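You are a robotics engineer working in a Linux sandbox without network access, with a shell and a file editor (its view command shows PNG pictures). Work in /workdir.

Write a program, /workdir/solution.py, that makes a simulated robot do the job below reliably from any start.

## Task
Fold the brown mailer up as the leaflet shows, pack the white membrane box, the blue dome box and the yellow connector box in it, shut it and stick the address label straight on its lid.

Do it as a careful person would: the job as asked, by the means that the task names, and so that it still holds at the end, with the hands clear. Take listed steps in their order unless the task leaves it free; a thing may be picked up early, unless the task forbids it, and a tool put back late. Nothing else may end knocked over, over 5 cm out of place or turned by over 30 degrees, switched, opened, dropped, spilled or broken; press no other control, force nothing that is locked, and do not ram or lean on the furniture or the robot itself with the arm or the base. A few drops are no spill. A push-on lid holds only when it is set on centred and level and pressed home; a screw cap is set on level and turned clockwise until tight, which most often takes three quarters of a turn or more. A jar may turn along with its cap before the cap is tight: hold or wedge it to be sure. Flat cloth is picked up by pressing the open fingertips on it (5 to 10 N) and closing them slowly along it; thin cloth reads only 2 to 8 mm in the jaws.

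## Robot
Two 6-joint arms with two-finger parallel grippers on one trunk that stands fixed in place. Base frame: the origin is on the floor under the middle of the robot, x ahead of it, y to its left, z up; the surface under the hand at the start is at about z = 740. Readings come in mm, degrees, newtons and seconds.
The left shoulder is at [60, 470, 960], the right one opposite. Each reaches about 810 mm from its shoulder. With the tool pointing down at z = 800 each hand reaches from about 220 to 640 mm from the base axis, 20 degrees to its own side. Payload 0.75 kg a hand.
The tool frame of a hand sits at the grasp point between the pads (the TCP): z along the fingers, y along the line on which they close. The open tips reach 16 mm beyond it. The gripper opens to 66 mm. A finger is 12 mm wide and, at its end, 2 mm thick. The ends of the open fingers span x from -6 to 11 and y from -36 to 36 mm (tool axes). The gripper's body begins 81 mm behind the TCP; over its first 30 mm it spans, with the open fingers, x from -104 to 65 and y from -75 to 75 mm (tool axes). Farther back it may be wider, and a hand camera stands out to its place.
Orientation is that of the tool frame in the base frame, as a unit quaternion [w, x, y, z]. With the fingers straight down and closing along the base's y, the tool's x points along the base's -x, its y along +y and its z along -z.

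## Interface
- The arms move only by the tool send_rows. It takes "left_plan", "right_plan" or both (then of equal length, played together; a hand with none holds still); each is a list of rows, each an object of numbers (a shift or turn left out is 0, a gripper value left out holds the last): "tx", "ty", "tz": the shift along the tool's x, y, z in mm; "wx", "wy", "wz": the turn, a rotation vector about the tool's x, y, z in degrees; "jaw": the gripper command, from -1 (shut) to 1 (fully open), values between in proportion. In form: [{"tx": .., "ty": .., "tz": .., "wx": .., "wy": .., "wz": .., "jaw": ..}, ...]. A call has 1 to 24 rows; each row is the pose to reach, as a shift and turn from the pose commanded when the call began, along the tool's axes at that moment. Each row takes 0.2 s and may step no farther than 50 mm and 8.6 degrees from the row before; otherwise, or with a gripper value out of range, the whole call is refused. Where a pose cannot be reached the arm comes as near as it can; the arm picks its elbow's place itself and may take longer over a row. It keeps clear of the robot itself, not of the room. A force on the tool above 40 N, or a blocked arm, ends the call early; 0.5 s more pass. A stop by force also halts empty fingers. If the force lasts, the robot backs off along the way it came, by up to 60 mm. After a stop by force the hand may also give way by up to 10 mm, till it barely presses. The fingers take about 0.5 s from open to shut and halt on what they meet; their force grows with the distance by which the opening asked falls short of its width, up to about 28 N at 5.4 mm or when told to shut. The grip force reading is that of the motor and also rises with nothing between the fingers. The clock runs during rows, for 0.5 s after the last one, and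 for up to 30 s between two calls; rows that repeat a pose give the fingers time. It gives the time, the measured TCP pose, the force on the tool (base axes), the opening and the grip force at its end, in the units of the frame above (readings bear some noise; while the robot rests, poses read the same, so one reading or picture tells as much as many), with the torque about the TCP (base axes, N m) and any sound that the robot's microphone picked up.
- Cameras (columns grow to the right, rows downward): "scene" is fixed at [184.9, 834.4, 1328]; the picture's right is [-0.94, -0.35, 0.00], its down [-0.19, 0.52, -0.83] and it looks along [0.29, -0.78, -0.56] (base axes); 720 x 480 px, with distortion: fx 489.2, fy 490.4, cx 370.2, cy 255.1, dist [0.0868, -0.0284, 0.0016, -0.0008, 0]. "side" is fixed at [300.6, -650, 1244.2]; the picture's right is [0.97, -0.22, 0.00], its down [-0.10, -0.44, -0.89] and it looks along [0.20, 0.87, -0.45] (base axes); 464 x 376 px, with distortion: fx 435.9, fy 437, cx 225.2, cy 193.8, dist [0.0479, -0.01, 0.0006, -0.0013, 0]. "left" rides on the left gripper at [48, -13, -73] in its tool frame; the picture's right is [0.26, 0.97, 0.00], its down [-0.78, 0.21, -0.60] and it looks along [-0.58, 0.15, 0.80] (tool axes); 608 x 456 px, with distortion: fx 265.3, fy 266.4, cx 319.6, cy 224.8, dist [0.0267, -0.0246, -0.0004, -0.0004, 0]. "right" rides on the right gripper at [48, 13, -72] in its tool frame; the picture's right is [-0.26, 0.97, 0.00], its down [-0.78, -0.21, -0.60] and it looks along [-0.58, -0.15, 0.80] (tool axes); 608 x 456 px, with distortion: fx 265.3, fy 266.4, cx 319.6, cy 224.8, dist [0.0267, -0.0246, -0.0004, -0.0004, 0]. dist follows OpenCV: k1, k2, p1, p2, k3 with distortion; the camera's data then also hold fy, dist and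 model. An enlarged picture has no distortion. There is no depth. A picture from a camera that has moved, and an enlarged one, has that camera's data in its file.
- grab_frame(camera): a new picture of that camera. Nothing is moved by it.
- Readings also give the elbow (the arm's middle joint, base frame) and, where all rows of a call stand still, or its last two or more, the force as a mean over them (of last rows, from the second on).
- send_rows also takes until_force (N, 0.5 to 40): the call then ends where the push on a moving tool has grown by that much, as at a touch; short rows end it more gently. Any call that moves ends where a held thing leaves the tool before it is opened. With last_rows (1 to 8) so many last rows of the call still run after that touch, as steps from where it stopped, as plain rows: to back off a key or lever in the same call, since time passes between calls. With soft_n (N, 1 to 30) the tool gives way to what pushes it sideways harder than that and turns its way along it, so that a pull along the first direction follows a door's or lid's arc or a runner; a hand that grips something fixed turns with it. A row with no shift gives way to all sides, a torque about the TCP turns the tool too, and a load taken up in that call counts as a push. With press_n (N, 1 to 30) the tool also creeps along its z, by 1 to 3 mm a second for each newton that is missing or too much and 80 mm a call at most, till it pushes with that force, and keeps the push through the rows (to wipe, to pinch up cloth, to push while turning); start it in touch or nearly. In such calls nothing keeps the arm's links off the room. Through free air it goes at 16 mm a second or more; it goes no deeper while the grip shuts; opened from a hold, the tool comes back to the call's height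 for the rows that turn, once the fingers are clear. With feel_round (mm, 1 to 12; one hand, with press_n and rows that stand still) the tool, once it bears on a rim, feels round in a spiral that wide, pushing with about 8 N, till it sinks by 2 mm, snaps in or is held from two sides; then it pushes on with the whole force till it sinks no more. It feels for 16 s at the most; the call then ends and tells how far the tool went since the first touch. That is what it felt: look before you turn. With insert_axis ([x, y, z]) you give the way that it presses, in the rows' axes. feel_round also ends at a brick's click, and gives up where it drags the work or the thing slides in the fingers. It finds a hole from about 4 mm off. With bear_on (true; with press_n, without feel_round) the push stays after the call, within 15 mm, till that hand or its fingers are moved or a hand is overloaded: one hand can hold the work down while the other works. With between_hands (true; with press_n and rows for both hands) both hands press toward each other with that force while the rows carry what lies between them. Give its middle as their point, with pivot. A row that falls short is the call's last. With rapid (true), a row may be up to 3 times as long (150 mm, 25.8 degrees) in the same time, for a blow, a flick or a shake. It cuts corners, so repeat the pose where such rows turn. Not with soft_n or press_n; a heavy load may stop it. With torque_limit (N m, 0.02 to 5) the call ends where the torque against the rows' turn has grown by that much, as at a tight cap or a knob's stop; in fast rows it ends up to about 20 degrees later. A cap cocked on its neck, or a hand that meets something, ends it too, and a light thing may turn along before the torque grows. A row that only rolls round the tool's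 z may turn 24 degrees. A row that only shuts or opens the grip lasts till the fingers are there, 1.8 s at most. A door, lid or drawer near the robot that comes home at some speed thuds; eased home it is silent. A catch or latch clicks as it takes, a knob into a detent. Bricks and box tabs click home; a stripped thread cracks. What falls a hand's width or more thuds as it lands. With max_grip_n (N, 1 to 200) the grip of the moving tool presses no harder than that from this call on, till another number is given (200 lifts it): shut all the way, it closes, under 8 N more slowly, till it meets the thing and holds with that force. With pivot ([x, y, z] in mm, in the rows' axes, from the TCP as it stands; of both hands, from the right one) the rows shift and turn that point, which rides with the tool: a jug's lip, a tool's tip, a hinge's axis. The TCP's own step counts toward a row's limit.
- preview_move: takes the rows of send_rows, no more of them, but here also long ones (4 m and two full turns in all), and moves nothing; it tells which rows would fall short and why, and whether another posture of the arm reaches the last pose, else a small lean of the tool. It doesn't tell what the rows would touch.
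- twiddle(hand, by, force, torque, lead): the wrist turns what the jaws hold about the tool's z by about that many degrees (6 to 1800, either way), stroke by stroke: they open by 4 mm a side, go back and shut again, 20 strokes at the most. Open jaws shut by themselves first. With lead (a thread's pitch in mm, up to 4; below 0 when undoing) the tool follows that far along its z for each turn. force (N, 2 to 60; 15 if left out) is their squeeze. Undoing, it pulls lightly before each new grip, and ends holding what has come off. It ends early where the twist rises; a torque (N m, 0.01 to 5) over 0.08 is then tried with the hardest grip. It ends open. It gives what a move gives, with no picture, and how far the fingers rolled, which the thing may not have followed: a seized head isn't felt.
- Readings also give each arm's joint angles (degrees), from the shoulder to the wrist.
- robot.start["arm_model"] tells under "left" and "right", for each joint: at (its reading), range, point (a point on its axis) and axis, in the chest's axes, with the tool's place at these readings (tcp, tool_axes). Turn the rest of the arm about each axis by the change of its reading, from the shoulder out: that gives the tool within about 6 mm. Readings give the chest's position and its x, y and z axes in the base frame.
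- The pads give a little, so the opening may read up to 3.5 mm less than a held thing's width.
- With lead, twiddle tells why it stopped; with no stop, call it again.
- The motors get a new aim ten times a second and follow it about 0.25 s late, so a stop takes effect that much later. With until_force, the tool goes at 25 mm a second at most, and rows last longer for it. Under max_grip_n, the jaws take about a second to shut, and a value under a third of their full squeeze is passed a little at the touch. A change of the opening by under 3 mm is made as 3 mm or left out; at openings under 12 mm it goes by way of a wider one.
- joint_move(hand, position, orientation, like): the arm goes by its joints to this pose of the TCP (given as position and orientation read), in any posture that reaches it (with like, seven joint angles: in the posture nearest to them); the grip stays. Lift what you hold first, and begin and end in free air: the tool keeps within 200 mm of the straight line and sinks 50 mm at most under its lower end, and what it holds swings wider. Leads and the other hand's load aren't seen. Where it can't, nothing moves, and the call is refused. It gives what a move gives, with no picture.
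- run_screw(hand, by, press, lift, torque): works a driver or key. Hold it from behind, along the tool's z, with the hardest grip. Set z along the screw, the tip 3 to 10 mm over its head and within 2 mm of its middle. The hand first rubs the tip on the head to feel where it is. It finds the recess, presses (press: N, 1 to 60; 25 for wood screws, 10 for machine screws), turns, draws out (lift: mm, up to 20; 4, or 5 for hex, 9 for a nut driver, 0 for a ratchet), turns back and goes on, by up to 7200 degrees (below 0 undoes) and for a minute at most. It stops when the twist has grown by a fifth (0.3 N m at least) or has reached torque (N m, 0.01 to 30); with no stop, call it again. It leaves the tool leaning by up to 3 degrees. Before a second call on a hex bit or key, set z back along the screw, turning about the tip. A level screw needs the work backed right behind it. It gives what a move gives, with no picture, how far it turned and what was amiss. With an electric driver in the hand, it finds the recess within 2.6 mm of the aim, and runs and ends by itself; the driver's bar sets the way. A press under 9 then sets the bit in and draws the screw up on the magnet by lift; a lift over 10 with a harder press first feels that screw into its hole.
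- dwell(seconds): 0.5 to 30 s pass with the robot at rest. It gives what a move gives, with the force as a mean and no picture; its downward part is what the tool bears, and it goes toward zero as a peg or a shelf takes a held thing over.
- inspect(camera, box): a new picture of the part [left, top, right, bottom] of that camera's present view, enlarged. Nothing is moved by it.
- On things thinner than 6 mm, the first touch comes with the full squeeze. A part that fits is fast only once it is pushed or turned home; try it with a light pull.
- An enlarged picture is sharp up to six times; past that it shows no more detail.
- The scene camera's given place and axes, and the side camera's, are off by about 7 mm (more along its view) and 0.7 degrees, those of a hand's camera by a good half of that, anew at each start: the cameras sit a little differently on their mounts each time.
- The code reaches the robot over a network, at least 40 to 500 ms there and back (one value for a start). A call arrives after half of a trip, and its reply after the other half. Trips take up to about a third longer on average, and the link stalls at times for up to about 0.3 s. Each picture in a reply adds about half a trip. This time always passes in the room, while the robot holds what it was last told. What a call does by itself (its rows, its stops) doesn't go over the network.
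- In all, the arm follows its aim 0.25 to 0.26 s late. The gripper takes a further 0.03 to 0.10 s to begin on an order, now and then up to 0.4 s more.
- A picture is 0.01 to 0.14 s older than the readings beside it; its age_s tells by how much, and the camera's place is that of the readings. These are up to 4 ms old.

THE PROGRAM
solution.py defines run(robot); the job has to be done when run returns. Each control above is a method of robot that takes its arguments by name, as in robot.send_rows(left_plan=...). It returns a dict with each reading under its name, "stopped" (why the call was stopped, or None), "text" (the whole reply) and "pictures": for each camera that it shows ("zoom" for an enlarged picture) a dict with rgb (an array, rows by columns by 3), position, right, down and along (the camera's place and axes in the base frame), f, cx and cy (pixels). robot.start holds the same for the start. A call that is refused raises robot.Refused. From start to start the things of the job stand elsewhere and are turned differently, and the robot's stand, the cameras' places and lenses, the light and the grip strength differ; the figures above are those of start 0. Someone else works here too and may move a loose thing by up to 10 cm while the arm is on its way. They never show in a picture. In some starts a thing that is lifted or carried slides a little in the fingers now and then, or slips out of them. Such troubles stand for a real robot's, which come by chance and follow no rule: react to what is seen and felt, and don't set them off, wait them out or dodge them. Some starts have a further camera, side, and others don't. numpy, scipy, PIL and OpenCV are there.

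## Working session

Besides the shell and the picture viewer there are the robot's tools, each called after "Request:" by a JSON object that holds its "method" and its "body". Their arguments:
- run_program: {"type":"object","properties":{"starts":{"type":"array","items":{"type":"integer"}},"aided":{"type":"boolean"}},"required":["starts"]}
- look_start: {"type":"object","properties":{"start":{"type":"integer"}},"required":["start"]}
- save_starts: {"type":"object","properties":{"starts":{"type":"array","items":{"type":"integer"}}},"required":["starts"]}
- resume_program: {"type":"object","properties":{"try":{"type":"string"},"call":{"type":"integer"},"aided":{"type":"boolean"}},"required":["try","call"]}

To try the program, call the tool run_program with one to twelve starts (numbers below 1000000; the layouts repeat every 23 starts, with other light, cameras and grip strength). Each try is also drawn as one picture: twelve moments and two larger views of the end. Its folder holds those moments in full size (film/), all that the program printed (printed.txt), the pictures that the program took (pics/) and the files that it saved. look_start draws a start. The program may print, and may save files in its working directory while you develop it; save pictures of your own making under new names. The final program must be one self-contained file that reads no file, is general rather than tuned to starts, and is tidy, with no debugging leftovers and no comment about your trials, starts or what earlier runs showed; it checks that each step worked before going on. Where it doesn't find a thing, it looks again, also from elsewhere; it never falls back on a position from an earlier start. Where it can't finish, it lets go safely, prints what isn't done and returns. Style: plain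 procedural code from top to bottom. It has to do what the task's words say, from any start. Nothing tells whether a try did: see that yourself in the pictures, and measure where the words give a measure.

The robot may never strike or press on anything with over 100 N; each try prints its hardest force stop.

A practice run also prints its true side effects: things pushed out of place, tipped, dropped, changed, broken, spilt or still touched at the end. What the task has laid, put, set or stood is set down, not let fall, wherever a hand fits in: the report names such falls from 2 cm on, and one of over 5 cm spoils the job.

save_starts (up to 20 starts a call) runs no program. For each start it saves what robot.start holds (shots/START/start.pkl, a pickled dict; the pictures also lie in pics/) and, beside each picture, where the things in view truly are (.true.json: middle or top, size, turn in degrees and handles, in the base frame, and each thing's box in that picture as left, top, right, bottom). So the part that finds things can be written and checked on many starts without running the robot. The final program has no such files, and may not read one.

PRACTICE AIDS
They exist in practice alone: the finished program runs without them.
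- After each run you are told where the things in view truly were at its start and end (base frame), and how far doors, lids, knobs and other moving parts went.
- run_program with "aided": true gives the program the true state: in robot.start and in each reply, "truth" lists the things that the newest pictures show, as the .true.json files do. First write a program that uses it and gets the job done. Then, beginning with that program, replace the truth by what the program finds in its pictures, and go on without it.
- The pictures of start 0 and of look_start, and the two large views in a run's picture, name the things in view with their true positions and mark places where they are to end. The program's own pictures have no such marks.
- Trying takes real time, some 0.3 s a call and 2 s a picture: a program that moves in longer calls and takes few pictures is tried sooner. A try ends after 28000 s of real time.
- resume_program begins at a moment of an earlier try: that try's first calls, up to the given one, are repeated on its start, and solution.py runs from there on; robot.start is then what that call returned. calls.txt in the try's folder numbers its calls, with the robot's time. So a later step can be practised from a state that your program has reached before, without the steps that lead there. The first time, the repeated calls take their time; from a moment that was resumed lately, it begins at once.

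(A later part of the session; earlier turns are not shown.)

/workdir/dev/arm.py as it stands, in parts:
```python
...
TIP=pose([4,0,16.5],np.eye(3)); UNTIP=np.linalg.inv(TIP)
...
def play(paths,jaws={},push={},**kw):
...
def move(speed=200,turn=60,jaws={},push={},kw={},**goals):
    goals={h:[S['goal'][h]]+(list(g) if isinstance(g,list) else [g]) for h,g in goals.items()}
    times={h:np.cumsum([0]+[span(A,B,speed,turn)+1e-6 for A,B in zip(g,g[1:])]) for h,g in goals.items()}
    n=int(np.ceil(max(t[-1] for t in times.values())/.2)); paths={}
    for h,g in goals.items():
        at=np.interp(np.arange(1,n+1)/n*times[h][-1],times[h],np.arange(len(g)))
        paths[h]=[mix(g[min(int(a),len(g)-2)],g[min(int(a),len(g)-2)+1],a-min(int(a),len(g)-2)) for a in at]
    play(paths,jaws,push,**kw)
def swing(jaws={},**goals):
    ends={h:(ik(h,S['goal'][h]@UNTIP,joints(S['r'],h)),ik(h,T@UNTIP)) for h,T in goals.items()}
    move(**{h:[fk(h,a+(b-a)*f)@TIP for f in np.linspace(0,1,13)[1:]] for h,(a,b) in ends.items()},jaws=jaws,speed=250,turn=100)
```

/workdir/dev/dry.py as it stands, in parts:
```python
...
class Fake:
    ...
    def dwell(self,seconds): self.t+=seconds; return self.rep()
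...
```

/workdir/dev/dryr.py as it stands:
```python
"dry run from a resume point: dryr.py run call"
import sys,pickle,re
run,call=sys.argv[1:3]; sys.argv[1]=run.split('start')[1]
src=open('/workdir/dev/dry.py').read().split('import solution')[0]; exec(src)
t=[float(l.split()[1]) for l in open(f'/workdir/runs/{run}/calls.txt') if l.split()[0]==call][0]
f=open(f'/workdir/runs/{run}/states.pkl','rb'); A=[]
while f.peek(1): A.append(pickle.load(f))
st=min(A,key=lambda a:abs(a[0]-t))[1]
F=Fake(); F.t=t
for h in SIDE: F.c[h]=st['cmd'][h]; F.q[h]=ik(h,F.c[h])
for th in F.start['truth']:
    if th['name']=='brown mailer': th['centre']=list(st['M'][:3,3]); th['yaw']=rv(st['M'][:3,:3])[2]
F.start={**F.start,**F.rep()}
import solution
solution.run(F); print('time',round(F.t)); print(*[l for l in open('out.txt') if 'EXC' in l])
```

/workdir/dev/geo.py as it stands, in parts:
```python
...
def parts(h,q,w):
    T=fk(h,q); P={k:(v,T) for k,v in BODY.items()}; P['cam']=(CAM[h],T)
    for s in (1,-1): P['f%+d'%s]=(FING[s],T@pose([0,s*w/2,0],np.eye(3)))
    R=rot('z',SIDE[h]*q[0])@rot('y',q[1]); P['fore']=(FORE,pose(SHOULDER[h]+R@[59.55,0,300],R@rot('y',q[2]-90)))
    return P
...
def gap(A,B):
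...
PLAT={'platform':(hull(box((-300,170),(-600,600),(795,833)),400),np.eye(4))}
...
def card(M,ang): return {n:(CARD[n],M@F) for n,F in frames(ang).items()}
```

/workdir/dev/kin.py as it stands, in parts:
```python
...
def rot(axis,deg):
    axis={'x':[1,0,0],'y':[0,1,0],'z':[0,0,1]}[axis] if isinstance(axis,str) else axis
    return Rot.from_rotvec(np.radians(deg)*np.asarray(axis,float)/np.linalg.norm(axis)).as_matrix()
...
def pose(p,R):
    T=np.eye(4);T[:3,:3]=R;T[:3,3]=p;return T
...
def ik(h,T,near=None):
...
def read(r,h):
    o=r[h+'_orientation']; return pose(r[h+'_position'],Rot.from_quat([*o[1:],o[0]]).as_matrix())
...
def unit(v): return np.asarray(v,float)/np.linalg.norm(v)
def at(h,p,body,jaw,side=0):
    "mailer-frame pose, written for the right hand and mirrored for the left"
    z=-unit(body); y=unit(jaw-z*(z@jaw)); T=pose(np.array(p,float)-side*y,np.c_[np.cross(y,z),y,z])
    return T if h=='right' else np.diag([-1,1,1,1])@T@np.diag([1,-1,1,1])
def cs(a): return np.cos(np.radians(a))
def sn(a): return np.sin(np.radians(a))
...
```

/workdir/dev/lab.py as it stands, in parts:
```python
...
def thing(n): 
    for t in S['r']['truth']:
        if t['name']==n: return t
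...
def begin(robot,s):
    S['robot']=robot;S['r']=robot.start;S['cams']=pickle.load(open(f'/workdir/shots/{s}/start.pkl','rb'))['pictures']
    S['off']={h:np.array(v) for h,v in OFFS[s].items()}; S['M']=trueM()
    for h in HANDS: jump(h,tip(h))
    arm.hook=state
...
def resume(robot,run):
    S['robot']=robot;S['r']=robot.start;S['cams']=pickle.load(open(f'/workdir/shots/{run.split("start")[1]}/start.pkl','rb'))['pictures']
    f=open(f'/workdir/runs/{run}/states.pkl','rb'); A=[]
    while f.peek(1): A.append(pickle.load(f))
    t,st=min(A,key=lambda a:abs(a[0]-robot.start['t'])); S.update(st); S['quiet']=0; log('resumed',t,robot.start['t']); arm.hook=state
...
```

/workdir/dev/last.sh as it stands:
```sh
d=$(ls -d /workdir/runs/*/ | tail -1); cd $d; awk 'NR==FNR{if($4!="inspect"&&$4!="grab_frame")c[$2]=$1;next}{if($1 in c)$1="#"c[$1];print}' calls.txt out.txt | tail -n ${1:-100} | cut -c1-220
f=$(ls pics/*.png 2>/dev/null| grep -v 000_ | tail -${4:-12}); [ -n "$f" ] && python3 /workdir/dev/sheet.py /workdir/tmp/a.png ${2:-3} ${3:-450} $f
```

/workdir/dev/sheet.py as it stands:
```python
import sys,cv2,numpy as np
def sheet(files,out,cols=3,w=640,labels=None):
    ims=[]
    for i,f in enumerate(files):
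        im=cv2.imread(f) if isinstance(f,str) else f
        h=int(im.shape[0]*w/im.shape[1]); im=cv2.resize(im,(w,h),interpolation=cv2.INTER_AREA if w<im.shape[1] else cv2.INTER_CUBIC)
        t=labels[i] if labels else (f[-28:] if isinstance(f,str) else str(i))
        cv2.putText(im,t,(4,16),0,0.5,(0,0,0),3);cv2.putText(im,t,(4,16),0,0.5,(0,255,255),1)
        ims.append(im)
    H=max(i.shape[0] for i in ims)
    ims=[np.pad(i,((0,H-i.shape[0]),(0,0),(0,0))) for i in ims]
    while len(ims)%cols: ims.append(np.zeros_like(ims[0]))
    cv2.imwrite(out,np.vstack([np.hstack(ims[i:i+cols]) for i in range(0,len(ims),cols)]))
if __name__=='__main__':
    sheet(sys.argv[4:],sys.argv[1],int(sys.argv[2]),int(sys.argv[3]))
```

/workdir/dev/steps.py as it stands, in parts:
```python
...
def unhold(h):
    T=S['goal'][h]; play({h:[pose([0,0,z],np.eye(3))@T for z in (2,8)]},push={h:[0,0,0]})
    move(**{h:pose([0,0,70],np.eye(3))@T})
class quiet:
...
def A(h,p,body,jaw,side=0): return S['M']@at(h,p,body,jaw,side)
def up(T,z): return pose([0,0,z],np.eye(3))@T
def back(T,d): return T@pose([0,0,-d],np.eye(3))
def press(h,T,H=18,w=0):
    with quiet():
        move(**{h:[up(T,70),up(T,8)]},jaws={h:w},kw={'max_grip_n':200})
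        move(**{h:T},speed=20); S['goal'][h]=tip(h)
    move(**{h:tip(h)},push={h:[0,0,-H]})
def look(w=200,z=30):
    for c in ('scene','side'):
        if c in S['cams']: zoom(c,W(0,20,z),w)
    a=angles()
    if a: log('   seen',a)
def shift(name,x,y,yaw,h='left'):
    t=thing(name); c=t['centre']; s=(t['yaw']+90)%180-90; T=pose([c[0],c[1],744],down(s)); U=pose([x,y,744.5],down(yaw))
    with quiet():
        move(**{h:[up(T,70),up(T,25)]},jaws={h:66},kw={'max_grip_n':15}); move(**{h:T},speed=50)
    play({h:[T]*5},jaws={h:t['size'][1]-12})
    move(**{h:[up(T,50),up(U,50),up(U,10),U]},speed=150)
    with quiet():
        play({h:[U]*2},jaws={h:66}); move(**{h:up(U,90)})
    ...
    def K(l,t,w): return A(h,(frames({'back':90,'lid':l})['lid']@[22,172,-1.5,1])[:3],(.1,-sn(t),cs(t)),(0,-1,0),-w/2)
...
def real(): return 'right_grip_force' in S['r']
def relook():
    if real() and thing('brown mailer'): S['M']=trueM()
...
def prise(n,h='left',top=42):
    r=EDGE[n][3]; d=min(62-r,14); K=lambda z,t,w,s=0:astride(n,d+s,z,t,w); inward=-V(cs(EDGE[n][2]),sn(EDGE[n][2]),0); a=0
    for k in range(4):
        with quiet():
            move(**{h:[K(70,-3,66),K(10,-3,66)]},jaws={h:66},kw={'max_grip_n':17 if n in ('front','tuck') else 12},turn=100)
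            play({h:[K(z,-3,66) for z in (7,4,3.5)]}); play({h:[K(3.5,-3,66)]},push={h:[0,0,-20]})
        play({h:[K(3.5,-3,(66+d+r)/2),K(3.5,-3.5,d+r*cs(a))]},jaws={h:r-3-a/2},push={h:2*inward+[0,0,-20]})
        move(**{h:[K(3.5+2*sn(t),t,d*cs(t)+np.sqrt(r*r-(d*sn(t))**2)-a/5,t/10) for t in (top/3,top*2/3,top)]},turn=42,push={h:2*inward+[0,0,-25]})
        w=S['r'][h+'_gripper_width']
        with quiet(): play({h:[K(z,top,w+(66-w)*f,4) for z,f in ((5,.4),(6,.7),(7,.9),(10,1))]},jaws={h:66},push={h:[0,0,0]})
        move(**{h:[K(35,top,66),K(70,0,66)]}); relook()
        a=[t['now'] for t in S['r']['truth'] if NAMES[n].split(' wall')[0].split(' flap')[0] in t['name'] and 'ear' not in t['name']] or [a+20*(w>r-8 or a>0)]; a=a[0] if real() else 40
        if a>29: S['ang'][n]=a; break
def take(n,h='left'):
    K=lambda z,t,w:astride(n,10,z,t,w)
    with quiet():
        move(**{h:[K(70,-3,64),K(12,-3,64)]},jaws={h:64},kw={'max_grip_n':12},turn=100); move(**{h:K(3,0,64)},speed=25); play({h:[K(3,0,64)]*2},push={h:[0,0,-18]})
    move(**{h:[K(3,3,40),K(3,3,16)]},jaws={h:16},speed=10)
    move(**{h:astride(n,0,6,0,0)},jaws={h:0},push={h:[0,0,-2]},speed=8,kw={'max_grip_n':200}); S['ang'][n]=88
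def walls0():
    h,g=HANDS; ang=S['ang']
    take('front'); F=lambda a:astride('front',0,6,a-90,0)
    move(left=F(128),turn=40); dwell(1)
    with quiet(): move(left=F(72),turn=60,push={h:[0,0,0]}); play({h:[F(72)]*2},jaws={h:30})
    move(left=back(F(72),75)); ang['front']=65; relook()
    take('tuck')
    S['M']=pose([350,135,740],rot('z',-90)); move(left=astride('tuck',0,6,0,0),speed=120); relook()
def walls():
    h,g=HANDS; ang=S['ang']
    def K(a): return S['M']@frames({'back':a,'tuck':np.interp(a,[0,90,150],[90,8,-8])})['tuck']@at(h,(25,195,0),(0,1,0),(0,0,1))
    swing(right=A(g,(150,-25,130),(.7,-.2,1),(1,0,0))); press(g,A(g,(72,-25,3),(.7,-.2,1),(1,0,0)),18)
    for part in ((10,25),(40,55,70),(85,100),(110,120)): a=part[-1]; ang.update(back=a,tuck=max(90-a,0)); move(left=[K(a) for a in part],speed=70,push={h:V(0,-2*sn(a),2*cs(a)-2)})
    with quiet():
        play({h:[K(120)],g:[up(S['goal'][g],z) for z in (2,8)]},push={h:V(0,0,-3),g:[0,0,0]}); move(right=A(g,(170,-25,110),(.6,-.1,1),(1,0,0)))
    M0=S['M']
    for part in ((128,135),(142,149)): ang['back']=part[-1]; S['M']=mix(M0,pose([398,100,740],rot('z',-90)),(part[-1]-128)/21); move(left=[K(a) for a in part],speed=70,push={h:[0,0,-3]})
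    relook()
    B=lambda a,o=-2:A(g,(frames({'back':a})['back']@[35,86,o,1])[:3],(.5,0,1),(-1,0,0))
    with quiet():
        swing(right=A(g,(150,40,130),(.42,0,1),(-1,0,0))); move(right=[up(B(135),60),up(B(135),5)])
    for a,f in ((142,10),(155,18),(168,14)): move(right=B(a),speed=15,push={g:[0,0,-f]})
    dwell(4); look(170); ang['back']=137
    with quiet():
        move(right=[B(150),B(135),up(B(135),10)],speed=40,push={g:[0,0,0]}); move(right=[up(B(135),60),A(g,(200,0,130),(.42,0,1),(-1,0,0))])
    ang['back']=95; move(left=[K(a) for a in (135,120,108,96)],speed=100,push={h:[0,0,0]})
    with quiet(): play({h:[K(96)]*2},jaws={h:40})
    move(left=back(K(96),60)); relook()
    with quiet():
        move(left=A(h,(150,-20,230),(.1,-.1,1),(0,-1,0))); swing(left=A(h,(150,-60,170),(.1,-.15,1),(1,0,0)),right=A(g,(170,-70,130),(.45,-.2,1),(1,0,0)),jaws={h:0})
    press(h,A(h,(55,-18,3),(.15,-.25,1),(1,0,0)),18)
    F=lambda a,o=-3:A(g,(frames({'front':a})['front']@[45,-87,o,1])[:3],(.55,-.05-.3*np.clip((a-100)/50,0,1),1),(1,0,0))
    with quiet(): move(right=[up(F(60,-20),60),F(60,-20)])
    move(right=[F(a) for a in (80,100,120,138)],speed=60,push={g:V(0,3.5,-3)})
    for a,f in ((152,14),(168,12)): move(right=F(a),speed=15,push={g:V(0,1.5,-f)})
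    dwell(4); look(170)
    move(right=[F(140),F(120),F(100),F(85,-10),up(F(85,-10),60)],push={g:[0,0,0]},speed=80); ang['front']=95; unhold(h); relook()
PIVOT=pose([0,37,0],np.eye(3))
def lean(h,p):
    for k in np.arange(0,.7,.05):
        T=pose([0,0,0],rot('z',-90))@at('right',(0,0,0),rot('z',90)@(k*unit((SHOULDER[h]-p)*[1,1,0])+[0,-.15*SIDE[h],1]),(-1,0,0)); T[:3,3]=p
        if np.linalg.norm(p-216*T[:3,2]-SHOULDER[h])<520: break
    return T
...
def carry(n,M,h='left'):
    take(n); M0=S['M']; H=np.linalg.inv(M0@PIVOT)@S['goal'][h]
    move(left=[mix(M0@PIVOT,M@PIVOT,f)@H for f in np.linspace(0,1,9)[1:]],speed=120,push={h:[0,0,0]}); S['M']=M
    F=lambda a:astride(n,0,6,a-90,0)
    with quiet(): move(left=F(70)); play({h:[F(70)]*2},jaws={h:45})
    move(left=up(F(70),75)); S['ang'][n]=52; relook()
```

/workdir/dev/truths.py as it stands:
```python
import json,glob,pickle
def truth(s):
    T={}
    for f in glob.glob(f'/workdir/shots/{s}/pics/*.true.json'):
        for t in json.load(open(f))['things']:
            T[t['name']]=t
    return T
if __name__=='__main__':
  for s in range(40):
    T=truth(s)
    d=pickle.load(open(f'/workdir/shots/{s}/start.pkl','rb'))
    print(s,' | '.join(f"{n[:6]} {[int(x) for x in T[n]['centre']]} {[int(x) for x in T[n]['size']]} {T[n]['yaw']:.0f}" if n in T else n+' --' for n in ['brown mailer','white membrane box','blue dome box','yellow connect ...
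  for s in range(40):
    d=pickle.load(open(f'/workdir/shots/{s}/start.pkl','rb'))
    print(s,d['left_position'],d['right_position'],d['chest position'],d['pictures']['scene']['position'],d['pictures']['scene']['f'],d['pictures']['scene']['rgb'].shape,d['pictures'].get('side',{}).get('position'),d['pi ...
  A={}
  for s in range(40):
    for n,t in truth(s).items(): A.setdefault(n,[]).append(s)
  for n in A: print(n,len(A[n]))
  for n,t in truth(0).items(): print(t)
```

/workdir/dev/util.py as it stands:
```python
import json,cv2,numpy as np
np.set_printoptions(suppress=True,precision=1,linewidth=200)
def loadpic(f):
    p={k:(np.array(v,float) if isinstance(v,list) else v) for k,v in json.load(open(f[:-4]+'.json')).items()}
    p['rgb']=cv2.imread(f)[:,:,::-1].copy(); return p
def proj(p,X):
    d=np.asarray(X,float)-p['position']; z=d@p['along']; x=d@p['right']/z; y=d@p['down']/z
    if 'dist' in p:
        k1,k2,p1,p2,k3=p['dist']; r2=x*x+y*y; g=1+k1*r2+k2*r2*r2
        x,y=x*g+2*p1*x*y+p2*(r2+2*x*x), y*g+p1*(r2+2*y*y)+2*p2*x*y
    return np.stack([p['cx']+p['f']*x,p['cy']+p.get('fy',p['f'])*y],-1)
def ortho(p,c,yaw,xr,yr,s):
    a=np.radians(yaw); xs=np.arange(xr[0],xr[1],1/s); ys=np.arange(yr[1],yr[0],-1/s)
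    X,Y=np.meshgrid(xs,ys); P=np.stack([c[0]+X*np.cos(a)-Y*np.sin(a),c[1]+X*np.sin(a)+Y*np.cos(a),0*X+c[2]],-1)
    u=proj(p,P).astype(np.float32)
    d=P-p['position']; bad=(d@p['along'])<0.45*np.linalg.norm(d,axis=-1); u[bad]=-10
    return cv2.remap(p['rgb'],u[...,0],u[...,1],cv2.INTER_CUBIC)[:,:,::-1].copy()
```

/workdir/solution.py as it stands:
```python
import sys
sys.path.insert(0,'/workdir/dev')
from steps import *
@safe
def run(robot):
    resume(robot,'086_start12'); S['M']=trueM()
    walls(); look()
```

```bash
cd /workdir; python3 - <<'E'
s=open('dev/steps.py').read()
s=s.replace("swing(right=A(g,(150,-25,130),(.7,-.2,1),(1,0,0))); press(g,A(g,(72,-25,3),(.7,-.2,1),(1,0,0)),18)","swing(right=A(g,(150,-25,130),(.66,-.25,1),(1,.3,0))); press(g,A(g,(76,-30,3),(.66,-.25,1),(1,.3,0)),18)").replace("move(right=A(g,(170,-25,110),(.6,-.1,1),(1,0,0)))","move(right=[A(g,(140,-30,50),(.6,-.25,1),(1,.3,0)),A(g,(200,-25,110),(.6,-.1,1),(1,0,0))])")
open('dev/steps.py','w').write(s)
E
python3 dev/dryr.py 086_start12 141 | grep -v 168.0
```

```text
line | [7, 217] | right rail-right inner 6
line | [7, 218] | left rail-tuck 2 | right rail-right inner 6
line | [7, 218] | right cam-right wing -2
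line | [7, 220] | right cam-right wing -3
line | [7, 230] | right cam-lid 5
time 269
```

```bash
cd /workdir; cat > dev/opt.py <<'E'
import sys; sys.path.insert(0,'/workdir/dev')
from geo import *
from arm import TIP,UNTIP
from scipy.optimize import minimize
np.set_printoptions(suppress=True,precision=2,linewidth=200)
def margins(h,T,w,M,angs,skip=('base',)):
    q=ik(h,M@T@UNTIP); P=parts(h,q,w); o=[gap(P,PLAT),(2*min(66-q[1],175-abs(q[3]),abs(q[4])-5,175-abs(q[5])),'joint',str(q.round()))]
    for a in angs: o.append(gap(P,{k:v for k,v in card(M,a).items() if k not in skip}))
    return sorted(o)
def best(f,x0,step,n=150):
    rng=np.random.default_rng(0); x=np.array(x0,float); b=f(x)
    for i in range(n):
        y=x+rng.normal(size=len(x))*step*(1-i/n*.8); c=f(y)
        if c[0][0]>b[0][0]: x,b=y,c
    print(x,[(round(a),m,k) for a,m,k in b[:4]])
if __name__=='__main__':
    M=pose([350,135,740],rot('z',-90)); A=[{'back':a,'front':62,'right inner':43} for a in (105,120)]
    for sp in (0,-60,-120):
        best(lambda x:margins('right',at('right',(min(x[0],82),max(x[1],-35),3),(x[2],x[3],1),(cs(x[4]),sn(x[4]),0)),0,M,A),[78,-30,.6,-.2,sp],[4,4,.08,.08,15],100)
E
python3 dev/opt.py
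```

```text
[ 79.82 -31.44   0.6   -0.19  -1.4 ] [(5, 'f+1', 'right front ear'), (5, 'f+1', 'right front ear'), (10, 'd405', 'platform'), (21, 'joint', '[  62.   44.   89.   20.   15. -137.]')]
[  75.53  -19.93    0.97   -0.18 -108.62] [(3, 'f-1', 'right outer'), (3, 'f-1', 'right outer'), (21, 'joint', '[  58.   46.   93.   94.   15. -105.]'), (70, 'rail', 'platform')]
[  76.21  -26.41    0.39   -0.29 -176.68] [(7, 'f-1', 'right front ear'), (7, 'f-1', 'right front ear'), (37, 'joint', '[ 65.  47.  80. -11.  28.  67.]'), (61, 'cam', 'platform')]
```

```bash
cd /workdir; python3 - <<'E'
s=open('dev/steps.py').read()
s=s.replace("swing(right=A(g,(150,-25,130),(.66,-.25,1),(1,.3,0))); press(g,A(g,(76,-30,3),(.66,-.25,1),(1,.3,0)),18)","U=lambda p:A(g,p,(.4,-.28,1),(-1,0,0)); swing(right=U((150,-25,130))); press(g,U((76,-25,3)),18)").replace("move(right=[A(g,(140,-30,50),(.6,-.25,1),(1,.3,0)),A(g,(200,-25,110),(.6,-.1,1),(1,0,0))])","move(right=[U((140,-30,50)),U((200,-25,110))])")
open('dev/steps.py','w').write(s)
E
python3 dev/dryr.py 086_start12 141 | grep -v 168.0
```

```text
line | [7, 218] | left rail-tuck 2
line | [7, 218] | right rail-tuck 1
line | [7, 220] | right rail-tuck -1
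line | [7, 230] | right cam-lid 5
time 265
```

```bash
cd /workdir; sed -i 's/(.4,-.28,1),(-1,0,0))/(.4,-.31,1),(-1,-.08,0))/; s/U((76,-25,3))/U((76,-26,3))/; s/(110,120)): a=part/(110,117)): a=part/; s/\[K(120)\],g:/[K(117)],g:/' dev/steps.py; python3 dev/dryr.py 086_start12 141 | grep -v 168.0
```

```text
line | [7, 218] | left rail-tuck 2
line | [7, 218] | right motor-right wing 7
line | [7, 230] | right cam-lid 5
time 265
```

Request:
{"method": "resume_program", "body": {"try": "086_start12", "call": 141, "aided": true}}

```text
start 12: the program ran to its end; ended at 208 s after 2 calls; force stops 1, the hardest at 40 N; side effects: none; picture: runs/087_start12/film.png
truly, at the start (base frame, mm): brown mailer middle [395.0, 18.0, 741.0], turned -88.0 degrees; white membrane box middle [310.0, 208.0, 748.0], turned -102.0 degrees; brown mailer inside top [399.0, 18.0, 743.0], turned -88.0 degrees; blue dome box middle [494.0, 276.0, 748.0], turned -14.0 degrees; yellow connector box middle [623.0, 177.0, 748.0], turned -95.0 degrees; address label middle [299.0, -358.0, 815.0], turned -80.0 degrees; brown mailer right front ear middle [328.0, -95.0, 741.0], turned to -0.0 degrees (shut 90.0, open 0.0); brown mailer right outer wall middle [400.0, -100.0, 741.0], turned to -0.0 degrees (shut 90.0, open 0.0); brown mailer right wall top middle [401.0, -128.0, 741.0], turned to 0.0 degrees (shut 90.0, open 0.0); brown mailer right inner wall middle [402.0, -155.0, 741.0], turned to 0.0 degrees (shut 90.0, open 0.0); brown mailer front wall middle [322.0, 15.0, 741.0], turned to 0.0 degrees (shut 90.0, open 0.0); brown mailer right back ear middle [471.0, -90.0, 741.0], turned to 0.0 degrees (shut 90.0, open 0.0); brown mailer back wall middle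 [468.0, 21.0, 741.0], turned to -0.0 degrees (shut 90.0, open 0.0); brown mailer left inner wall middle [388.0, 191.0, 741.0], turned to 0.0 degrees (shut 90.0, open 0.0); brown mailer left wall top middle [389.0, 164.0, 741.0], turned to 0.0 degrees (shut 90.0, open 0.0); brown mailer right lid wing middle [544.0, -76.0, 741.0], turned to 0.0 degrees (shut 90.0, open 0.0)
truly, at the end (base frame, mm): brown mailer middle [325.0, 194.0, 742.0], turned -88.0 degrees; white membrane box middle [322.0, 432.0, 748.0], turned 180.0 degrees; brown mailer inside top [329.0, 194.0, 743.0], turned -88.0 degrees; blue dome box middle [447.0, 428.0, 748.0], turned 0.0 degrees; yellow connector box middle [628.0, 175.0, 748.0], turned -94.0 degrees; address label middle [299.0, -358.0, 815.0], turned -80.0 degrees; brown mailer right outer wall middle [329.0, 76.0, 742.0], turned to 0.1 degrees (shut 90.0, open 0.0); brown mailer right back ear middle [400.0, 86.0, 742.0], turned to 0.7 degrees (shut 90.0, open 0.0); brown mailer back wall middle [398.0, 196.0, 742.0], turned to -0.0 degrees (shut 90.0, open 0.0); brown mailer right wall top middle [329.0, 48.0, 742.0], turned to -1.1 degrees (shut 90.0, open 0.0); brown mailer right inner wall middle [330.0, 25.0, 754.0], turned to 33.8 degrees (shut 90.0, open 0.0); brown mailer right front ear middle [264.0, 82.0, 758.0], turned to 0.4 degrees (shut 90.0, open 0.0); brown mailer lid middle [469.0, 199.0, 742.0], turned to -0.0 degrees (shut 90.0, open 0.0); brown mailer front wall middle [259.0, 192.0, 759.0], turned to 44.9 degrees (shut 90.0, open 0.0); brown mailer right lid wing middle [473.0, 99.0, 742.0], turned to 0.5 degrees (shut 90.0, open 0.0); brown mailer left back ear middle [393.0, 307.0, 742.0], turned to 0.7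 degrees (shut 90.0, open 0.0)
truly, parts that move: brown mailer right front ear turns from 90 (shut) to 0 (open) degrees: -0 at the start, -0 to 0.4 on the way, 0.4 at the end; brown mailer right outer wall turns from 90 (shut) to 0 (open) degrees: -0 at the start, -0 to 0.1 on the way, 0.1 at the end; brown mailer right wall top turns from 90 (shut) to 0 (open) degrees: 0 at the start, -1.1 to 0 on the way, -1.1 at the end; brown mailer right inner wall turns from 90 (shut) to 0 (open) degrees: 0 at the start, 0 to 33.8 on the way, 33.8 at the end; brown mailer front wall turns from 90 (shut) to 0 (open) degrees: 0 at the start, 0 to 44.9 on the way, 44.9 at the end; brown mailer right back ear turns from 90 (shut) to 0 (open) degrees: 0 at the start, 0 to 0.7 on the way, 0.7 at the end; brown mailer back wall turns from 90 (shut) to 0 (open) degrees: -0 at the start, -0.1 to -0 on the way, -0 at the end; brown mailer left inner wall turns from 90 (shut) to 0 (open) degrees: 0 at the start, 0 to 42.4 on the way, 32.9 at the end
```

```bash
cd /workdir; sh dev/last.sh 120 3 450 6
```

```text
resumed 203.9 203.9
#142 7 r149,-27,128 e-1,-2,-2 w0/16 F1 325,194,742,-88,0 fw=45 tf=32
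#143 7 r78,28,85 e2,54,74 w0/0 F1 stopped: stopped in row 4 (right hand): the force on the tool passed its limit at 40 N (the reading stopped in row 4 (right hand): the force on the tool passed its limit at 40 N (the rea
EXC  RuntimeError('stop')
```

```bash
cd /workdir; cat >> dev/steps.py <<'E'
def haul(p,h='left'):
    a=(S['M']@PIVOT)[:3,3]; o=70*unit((SHOULDER[h]-a)*[1,1,0])+[0,0,3]
    H=[lean(h,a+(np.array(p)-a)*f+o) for f in np.linspace(0,1,5)]
    press(h,H[0],14); move(**{h:H},speed=100,push={h:3.5*unit(p-a)+[0,0,-14]}); unhold(h); relook()
E
cat > solution.py <<'E'
import sys
sys.path.insert(0,'/workdir/dev')
from steps import *
@safe
def run(robot):
    begin(robot,12); T={n:thing(n) for n in ('white membrane box','blue dome box')}
    shift('white membrane box',490,430,90); S['r']['truth'].append(T['blue dome box']); shift('blue dome box',580,420,0)
    haul([382,150,740])
    if not real(): S['M']=pose([345,150,740],rot('z',-90))
    prise('left inner'); carry('left inner',pose([345,195,740],rot('z',-90)))
    for n in ('right inner','front'): prise(n)
    twist(); prise('tuck'); grab(); walls(); look()
E
python3 - <<'E'
s=open('dev/steps.py').read()
s=s.replace("def walls0():","def twist():").replace("    move(left=F(128),turn=40); dwell(1)","    S['M']=pose([358,200,740],rot('z',-90)); move(left=F(90)); move(left=F(128),turn=40); dwell(1)").replace("    take('tuck')\n","def grab():\n    take('tuck')\n")
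open('dev/steps.py','w').write(s)
E
python3 dev/dry.py 12; grep EXC tmp/out.txt
```

```text
time 44
EXC     if a>29: S['ang'][n]=a; break KeyError('ang')
```

```bash
cd /workdir; sed -i "s/S\['M'\]=trueM()\n    for h in HANDS: jump//; s/    for h in HANDS: jump(h,tip(h))/    S['ang']={}\n    for h in HANDS: jump(h,tip(h))/" dev/lab.py; python3 dev/dry.py 12; grep EXC tmp/out.txt
```

```text
line | [12, 191] | left joint-[ 26.0  60.0  47.0   1.0  75.0 -65.0] 19
line | [12, 192] | left joint-[ 26.0  61.0  47.0   1.0  74.0 -65.0] 18
line | [12, 193] | left joint-[ 26.0  60.0  49.0   1.0  73.0 -65.0] 19
line | [12, 213] | left joint-[ 25.0  61.0  46.0   1.0  76.0 -65.0] 18
line | [12, 214] | left joint-[ 33.0  60.0  48.0  -0.0  72.0 -57.0] 20
line | [12, 218] | left joint-[ 33.0  60.0  48.0  -0.0  72.0 -57.0] 20
line | [12, 219] | left rail-tuck 1
line | [12, 219] | right motor-right wing 7
line | [12, 231] | right cam-lid 5
time 170
```

Request:
{"method": "run_program", "body": {"starts": [12], "aided": true}}

```text
start 12: the program ran to its end; ended at 98 s after 68 calls; force stops 1, the hardest at 40 N; side effects: pk box is still touched; picture: runs/088_start12/film.png
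truly, at the start (base frame, mm): brown mailer middle [395.0, 18.0, 741.0], turned -88.0 degrees; white membrane box middle [310.0, 208.0, 748.0], turned -102.0 degrees; brown mailer inside top [399.0, 18.0, 743.0], turned -88.0 degrees; blue dome box middle [494.0, 276.0, 748.0], turned -14.0 degrees; yellow connector box middle [623.0, 177.0, 748.0], turned -95.0 degrees; address label middle [299.0, -358.0, 815.0], turned -80.0 degrees; brown mailer right front ear middle [328.0, -95.0, 741.0], turned to -0.0 degrees (shut 90.0, open 0.0); brown mailer right outer wall middle [400.0, -100.0, 741.0], turned to -0.0 degrees (shut 90.0, open 0.0); brown mailer right wall top middle [401.0, -128.0, 741.0], turned to 0.0 degrees (shut 90.0, open 0.0); brown mailer right inner wall middle [402.0, -155.0, 741.0], turned to 0.0 degrees (shut 90.0, open 0.0); brown mailer front wall middle [322.0, 15.0, 741.0], turned to 0.0 degrees (shut 90.0, open 0.0); brown mailer right back ear middle [471.0, -90.0, 741.0], turned to 0.0 degrees (shut 90.0, open 0.0); brown mailer back wall middle [468.0, 21.0, 741.0], turned to -0.0 degrees (shut 90.0, open 0.0); brown mailer left inner wall middle [388.0, 191.0, 741.0], turned to 0.0 degrees (shut 90.0, open 0.0); brown mailer left wall top middle [389.0, 164.0, 741.0], turned to 0.0 degrees (shut 90.0, open 0.0); brown mailer right lid wing middle [544.0, -76.0, 741.0], turned to 0.0 degrees (shut 90.0, open 0.0)
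truly, at the end (base frame, mm): brown mailer middle [358.0, 205.0, 741.0], turned -93.0 degrees; white membrane box middle [490.0, 432.0, 748.0], turned -90.0 degrees; brown mailer inside top [362.0, 204.0, 743.0], turned -93.0 degrees; blue dome box middle [578.0, 420.0, 748.0], turned 1.0 degrees; yellow connector box middle [623.0, 177.0, 748.0], turned -95.0 degrees; address label middle [299.0, -358.0, 815.0], turned -80.0 degrees; brown mailer front wall middle [288.0, 208.0, 751.0], turned to 22.6 degrees (shut 90.0, open 0.0); brown mailer left front ear middle [294.0, 318.0, 750.0], turned to 0.3 degrees (shut 90.0, open 0.0); brown mailer left outer wall middle [364.0, 322.0, 742.0], turned to 0.8 degrees (shut 90.0, open 0.0); brown mailer left wall top middle [365.0, 350.0, 742.0], turned to 0.8 degrees (shut 90.0, open 0.0); brown mailer right front ear middle [283.0, 97.0, 750.0], turned to 0.3 degrees (shut 90.0, open 0.0); brown mailer back wall middle [431.0, 201.0, 742.0], turned to 0.0 degrees (shut 90.0, open 0.0); brown mailer left inner wall middle [366.0, 370.0, 759.0], turned to 42.8 degrees (shut 90.0, open 0.0); brown mailer left back ear middle [435.0, 312.0, 742.0], turned to 0.6 degrees (shut 90.0, open 0.0); brown mailer right outer wall middle [353.0, 87.0, 742.0], turned to 0.4 degrees (shut 90.0, open 0.0); brown mailer right wall top middle [351.0, 59.0, 742.0], turned to 0.8 degrees (shut 90.0, open 0.0)
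truly, parts that move: brown mailer right front ear turns from 90 (shut) to 0 (open) degrees: -0 at the start, -0 to 0.3 on the way, 0.3 at the end; brown mailer right outer wall turns from 90 (shut) to 0 (open) degrees: -0 at the start, -0.2 to 0.8 on the way, 0.4 at the end; brown mailer right wall top turns from 90 (shut) to 0 (open) degrees: 0 at the start, -0.1 to 12.3 on the way, 0.8 at the end; brown mailer right inner wall turns from 90 (shut) to 0 (open) degrees: 0 at the start, 0 to 91.8 on the way, 44.3 at the end; brown mailer front wall turns from 90 (shut) to 0 (open) degrees: 0 at the start, 0 to 22.6 on the way, 22.6 at the end; brown mailer right back ear turns from 90 (shut) to 0 (open) degrees: 0 at the start, 0 to 0.6 on the way, 0.6 at the end; brown mailer back wall turns from 90 (shut) to 0 (open) degrees: -0 at the start, -0.1 to 0.4 on the way, 0 at the end; brown mailer left inner wall turns from 90 (shut) to 0 (open) degrees: 0 at the start, 0 to 88.2 on the way, 42.8 at the end
```

```bash
cd /workdir; sh dev/last.sh 120 3 450 6
```

```text
#5 7 l-194,-77,4 e-1,1,-0 w55/13 F4 394,19,742,-87,0
#6 7 l-409,108,6 e-1,-1,1 w55/13 F0
#11 7 l-254,109,5 e0,1,1 w35/14 F2
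#12 7 l-395,199,6 e1,-0,1 w35/13 F6
#17 8 l-56,-6,3 e0,0,-0 w0/16 F2,-1,14 394,19,741,-87,0
#18 8 l-185,-52,3 e3,-1,0 w0/15 F4,-7,12 354,113,741,-88,0
#19 8 l-189,-51,11 e-1,-0,-0 w0/16 F-3 354,115,742,-89,0
#20 8 l-187,-50,73 e1,1,-0 w0/15 F-1
#24 10 l-173,18,2 e-8,-2,0 w59/9 F-8,10,34 355,120,742,-88,0
#25 10 l-144,20,6 e-11,-0,-1 w50/10 F-3,9,25 355,118,742,-89,0 liw=55
#27 10 l-168,21,71 e-0,1,1 w66/0 F-1 356,107,742,-90,0 liw=25 lwt=1
#31 10 l-173,20,2 e-11,-0,0 w55/10 F-7,12,34 358,114,742,-89,0
#32 10 l-145,22,5 e-7,2,-6 w31/0 F0,6,15 358,113,742,-89,0 liw=88 lwt=12
#34 10 l-169,21,70 e-1,1,-0 w66/0 F-1 359,104,742,-89,0 liw=43 lwt=1
#38 10 l-146,21,4 e1,1,0 w16/1 F0,-0,19 360,105,742,-89,0 liw=78 lwt=8
#39 10 l-149,19,5 e-0,-1,-1 w2/20 F-0 359,104,742,-89,0 liw=82
#40 10 l-241,10,7 e-1,-0,1 w2/20 F-2 345,196,742,-90,0 liw=80 low=2
#43 10 l-170,21,74 e0,0,0 w45/0 F-2 343,185,742,-90,0 liw=44 low=0 lwt=1
#47 11 l166,-18,1 e2,2,-1 w58/10 F0,-3,19 343,184,742,-90,0
#48 11 l134,-23,4 e0,-3,-4 w47/7 F2,-8,20 346,194,742,-92,0 riw=48
#50 11 l169,-20,70 e1,0,0 w66/0 F0 346,201,742,-92,0 riw=21
#54 11 l164,-20,1 e0,0,-0 w52/9 F0,-2,21 346,200,742,-92,0 riw=27 rwt=2
#55 11 l135,-20,4 e-4,-0,-9 w29/0 F4,-6,17 345,201,742,-92,0 riw=92 rwt=12
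#57 11 l170,-21,71 e2,-1,1 w66/0 F1 344,207,742,-93,0 riw=44 rwt=1
#61 11 l-31,-70,2 e-1,-4,0 w59/15 F-7,6,31 342,207,741,-93,0
#62 11 l-30,-44,5 e-0,-7,-6 w41/0 F-7,1,15 350,207,742,-92,0 fw=22
#64 11 l-29,-67,70 e1,1,0 w66/0 F-1 359,205,742,-93,0
#68 11 l-32,-67,2 e-2,-2,0 w53/3 F4 358,205,741,-93,0 stopped: stopped in row 2 (left hand): the force on the tool passed its limit at 40 N (the readings stopped in row 2 (left hand): the force on the tool passed its lim
EXC  RuntimeError('stop')
```

```bash
cd /workdir; python3 - <<'E'
s=open('dev/steps.py').read()
a=s.index("    for k in range(4):\n        with quiet():\n            move(**{h:[K(70,-3,66)"); b=s.index("        move(**{h:[K(3.5+2*sn(t)")
s=s[:a]+'''    for k in range(5):
        t0=-2.5 if a<5 else 0
        with quiet():
            move(**{h:[K(70,t0,66),K(10,t0,66)]},jaws={h:66},kw={'max_grip_n':17 if n in ('front','tuck') else 12},turn=100)
            play({h:[K(z,t0,66) for z in (7,4,3.5)]}); play({h:[K(3.5,t0,66)]},push={h:[0,0,-18]})
        play({h:[K(3.5,t0,65),K(3.5,t0,64)]},jaws={h:r-4-a/2})
'''+s[b:]
s=s.replace("move(left=F(70)); play({h:[F(70)]*2},jaws={h:45})\n    move(left=up(F(70),75))","move(left=F(58)); play({h:[up(F(58),3),up(F(58),8)]},jaws={h:30})\n    move(left=back(F(58),80))")
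open('dev/steps.py','w').write(s)
E
cat > solution.py <<'E'
import sys
sys.path.insert(0,'/workdir/dev')
from steps import *
@safe
def run(robot):
    resume(robot,'088_start12'); relook()
    prise('front')
    twist(); prise('tuck'); grab(); walls(); look()
E
python3 dev/dryr.py 088_start12 57 | grep -v "joint.* 1.$"
```

```text
line | [8, 215] | left joint-[ 33.0  60.0  48.0  -0.0  72.0 -57.0] 20
line | [8, 219] | left joint-[ 33.0  60.0  48.0  -0.0  72.0 -57.0] 20
line | [8, 220] | left rail-tuck 1
line | [8, 220] | right motor-right wing 7
line | [8, 232] | right cam-lid 5
time 187
```

Request:
{"method": "resume_program", "body": {"try": "088_start12", "call": 57, "aided": true}}

```text
start 12: the program ran to its end; ended at 238 s after 94 calls; force stops 0; side effects: none; picture: runs/089_start12/film.png
truly, at the start (base frame, mm): brown mailer middle [395.0, 18.0, 741.0], turned -88.0 degrees; white membrane box middle [310.0, 208.0, 748.0], turned -102.0 degrees; brown mailer inside top [399.0, 18.0, 743.0], turned -88.0 degrees; blue dome box middle [494.0, 276.0, 748.0], turned -14.0 degrees; yellow connector box middle [623.0, 177.0, 748.0], turned -95.0 degrees; address label middle [299.0, -358.0, 815.0], turned -80.0 degrees; brown mailer right front ear middle [328.0, -95.0, 741.0], turned to -0.0 degrees (shut 90.0, open 0.0); brown mailer right outer wall middle [400.0, -100.0, 741.0], turned to -0.0 degrees (shut 90.0, open 0.0); brown mailer right wall top middle [401.0, -128.0, 741.0], turned to 0.0 degrees (shut 90.0, open 0.0); brown mailer right inner wall middle [402.0, -155.0, 741.0], turned to 0.0 degrees (shut 90.0, open 0.0); brown mailer front wall middle [322.0, 15.0, 741.0], turned to 0.0 degrees (shut 90.0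, open 0.0); brown mailer right back ear middle [471.0, -90.0, 741.0], turned to 0.0 degrees (shut 90.0, open 0.0); brown mailer back wall middle [468.0, 21.0, 741.0], turned to -0.0 degrees (shut 90.0, open 0.0); brown mailer left inner wall middle [388.0, 191.0, 741.0], turned to 0.0 degrees (shut 90.0, open 0.0); brown mailer left wall top middle [389.0, 164.0, 741.0], turned to 0.0 degrees (shut 90.0, open 0.0); brown mailer right lid wing middle [544.0, -76.0, 741.0], turned to 0.0 degrees (shut 90.0, open 0.0)
truly, at the end (base frame, mm): brown mailer middle [413.0, 115.0, 741.0], turned -73.0 degrees; white membrane box middle [490.0, 432.0, 748.0], turned -90.0 degrees; brown mailer inside top [416.0, 117.0, 743.0], turned -73.0 degrees; blue dome box middle [578.0, 420.0, 748.0], turned 1.0 degrees; yellow connector box middle [623.0, 177.0, 748.0], turned -95.0 degrees; address label middle [299.0, -358.0, 815.0], turned -80.0 degrees; brown mailer front wall middle [356.0, 99.0, 763.0], turned to 64.2 degrees (shut 90.0, open 0.0); brown mailer left front ear middle [325.0, 205.0, 762.0], turned to 0.2 degrees (shut 90.0, open 0.0); brown mailer left lid wing middle [439.0, 227.0, 838.0], turned to 0.7 degrees (shut 90.0, open 0.0); brown mailer lid middle [467.0, 132.0, 837.0], turned to 3.3 degrees (shut 90.0, open 0.0); brown mailer left outer wall middle [379.0, 229.0, 742.0], turned to 0.2 degrees (shut 90.0, open 0.0); brown mailer back wall middle [462.0, 130.0, 766.0], turned to 83.2 degrees (shut 90.0, open 0.0); brown mailer right front ear middle [388.0, -7.0, 762.0], turned to 0.3 degrees (shut 90.0, open 0.0); brown mailer left back ear middle [433.0, 237.0, 764.0], turned to -9.0 degrees (shut 90.0, open 0.0); brown mailer tuck flap middle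 [469.0, 132.0, 905.0], turned to 7.1 degrees (shut 90.0, open 0.0); brown mailer left wall top middle [371.0, 255.0, 742.0], turned to 0.5 degrees (shut 90.0, open 0.0)
truly, parts that move: brown mailer right front ear turns from 90 (shut) to 0 (open) degrees: -0 at the start, -0 to 0.3 on the way, 0.3 at the end; brown mailer right outer wall turns from 90 (shut) to 0 (open) degrees: -0 at the start, -0.2 to 0.9 on the way, 0.3 at the end; brown mailer right wall top turns from 90 (shut) to 0 (open) degrees: 0 at the start, -0.1 to 12.3 on the way, 0.4 at the end; brown mailer right inner wall turns from 90 (shut) to 0 (open) degrees: 0 at the start, 0 to 91.8 on the way, 42.7 at the end; brown mailer front wall turns from 90 (shut) to 0 (open) degrees: 0 at the start, 0 to 119.3 on the way, 64.2 at the end; brown mailer right back ear turns from 90 (shut) to 0 (open) degrees: 0 at the start, -23.1 to 0.9 on the way, -9.1 at the end; brown mailer back wall turns from 90 (shut) to 0 (open) degrees: -0 at the start, -0.2 to 146.2 on the way, 83.2 at the end; brown mailer left inner wall turns from 90 (shut) to 0 (open) degrees: 0 at the start, 0 to 88.2 on the way, 42.1 at the end
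```

```bash
cd /workdir; sh dev/last.sh 120 3 450 6
```

```text
resumed 83.8 83.8
#61 7 l-31,-68,2 e-1,-0,-0 w61/15 F-2,3,21 344,207,741,-93,0
#62 7 l-30,-41,5 e-0,-4,-5 w43/0 F-5,1,16 348,206,741,-93,0 fw=23
#64 7 l-29,-68,70 e1,1,-0 w66/0 F-1 354,205,742,-93,0
#68 7 l-31,-66,3 e-1,2,-0 w53/14 F-2,2,21 354,205,741,-93,0 fw=26
#69 7 l-30,-44,6 e0,-8,-4 w40/13 F-10,4,21 359,204,741,-94,0 fw=70
#71 7 l-30,-68,70 e0,0,-0 w66/0 F-0 368,203,742,-94,0 fw=34 liw=42
#75 8 l-30,-47,4 e0,-0,0 w17/3 F-1,-0,17 367,203,741,-94,0 fw=84
#76 8 l-32,-49,5 e-2,-0,-1 w2/20 F-2 369,204,742,-94,1 fw=87
#77 8 l-32,-49,5 e-2,-0,-1 w2/20 F-1 359,201,742,-90,1
#78 8 l-28,-47,8 e2,1,3 w2/19 F-4,2,9 360,198,743,-89,2 bw=2 fw=119
#79 8 dwell l-28,-46,8 e2,1,2 w2/20 F-5,2,9
#82 8 l-30,-85,71 e-0,2,-2 w30/0 F-1 359,202,742,-90,0 bw=0 fw=64
#86 8 l-25,209,3 e-0,0,1 w47/14 F-1,0,18
#87 8 l-29,179,5 e-4,-0,-6 w34/0 F3,-1,21 348,198,742,-88,0 tf=4
#89 8 l-26,213,71 e-1,3,1 w66/0 F2 342,199,742,-88,0
#93 8 l-26,210,3 e-1,1,1 w41/10 F1,-1,18 340,199,742,-88,0 tf=7
#94 8 l-29,179,5 e-5,2,-3 w40/15 F3,0,25 331,194,742,-85,0 tf=50
#96 8 l-25,212,72 e-0,2,2 w66/0 F1 328,194,742,-85,0 riw=43 tf=22
#100 8 l-24,207,4 e1,-2,0 w36/16 F-1,-0,19 326,193,742,-85,0 tf=26
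#101 8 l-28,179,5 e-4,2,-4 w35/13 F6,-1,20 318,191,742,-83,0 tf=69
#103 8 l-27,212,71 e-2,2,1 w66/0 F-0 315,192,742,-84,0 tf=32
#107 8 l-29,191,4 e-4,2,1 w21/8 F-3,2,26 308,190,742,-83,0 tf=63
#108 8 l-25,189,4 e-0,-2,-2 w2/20 F2 314,191,742,-84,0 tf=87
#109 8 l-25,189,5 e0,-2,-1 w2/20 F-7,3,2 349,137,741,-91,0
#110 8 r181,-18,122 e1,1,2 w66/0 F-2
#113 8 r75,-26,3 e0,0,-0 w0/16 F0,1,18
#114 8 l-27,178,59 e-2,0,-7 w2/20 F8,-5,-3 349,137,742,-91,0 bw=15 l=11 tf=64
#115 8 l-28,99,135 e-3,2,-4 w2/20 F6,-2,-2 347,138,742,-90,0 bw=61 l=10 tf=26
#116 8 l-28,22,144 e-3,0,-2 w2/20 F1 347,138,741,-90,0 l=8 tf=5
#117 8 l-27,-20,130 e-2,-1,-1 w2/20 F2 tf=-0
#120 8 l-26,-58,102 e-1,-2,-2 w2/20 F4 364,124,741,-90,0 bw=131 l=7 tf=-6
#121 8 l-27,-77,76 e-2,-0,-1 w2/20 F5 396,100,742,-89,0 bw=138 l=16 tf=-12
#124 8 r47,32,18 e12,12,-8 w0/16 F6 395,100,741,-90,0 bw=141 l=12 rbe=-9
#125 8 r49,34,16 e14,18,-3 w0/16 F3,-2,18 bw=144 l=9 rbe=-14
#126 8 r48,35,14 e13,22,3 w0/16 F7,1,17 bw=145 l=7 rbe=-19 tf=-10
#127 8 dwell r48,34,14 e13,22,3 w0/15 F6,2,16 bw=146 l=6 rbe=-23
#132 8 l-28,33,146 e-3,1,-1 w2/20 F0 393,102,742,-89,0 bw=91 l=4 lbe=-9 rbe=-9 tf=7
#134 8 l-25,-1,200 e0,-1,-2 w40/0 F-2 393,101,741,-89,0 bw=86
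#139 8 l-54,-18,5 e-0,0,-0 w0/16 F-0,-1,21
#141 8 r41,-29,30 e-4,-7,0 w0/16 F-7,-3,7 413,115,741,-75,0 bw=83 fw=79
#142 8 r56,-21,1 e11,-5,-21 w0/16 F-6,-6,11 414,115,741,-74,0 fw=77
#143 8 r54,-19,1 e9,-8,-11 w0/16 F-11,-13,15 414,116,741,-74,0 fw=78
#144 8 dwell r53,-19,1 e8,-7,-11 w0/16 F-11,-13,16
#147 8 r45,-61,97 e0,1,-2 w0/16 F-3 fw=64
#148 8 l-55,-19,11 e-1,-1,-2 w0/15 F-2 413,115,741,-73,0
#149 8 l-53,-17,74 e1,1,-1 w0/15 F-2
```

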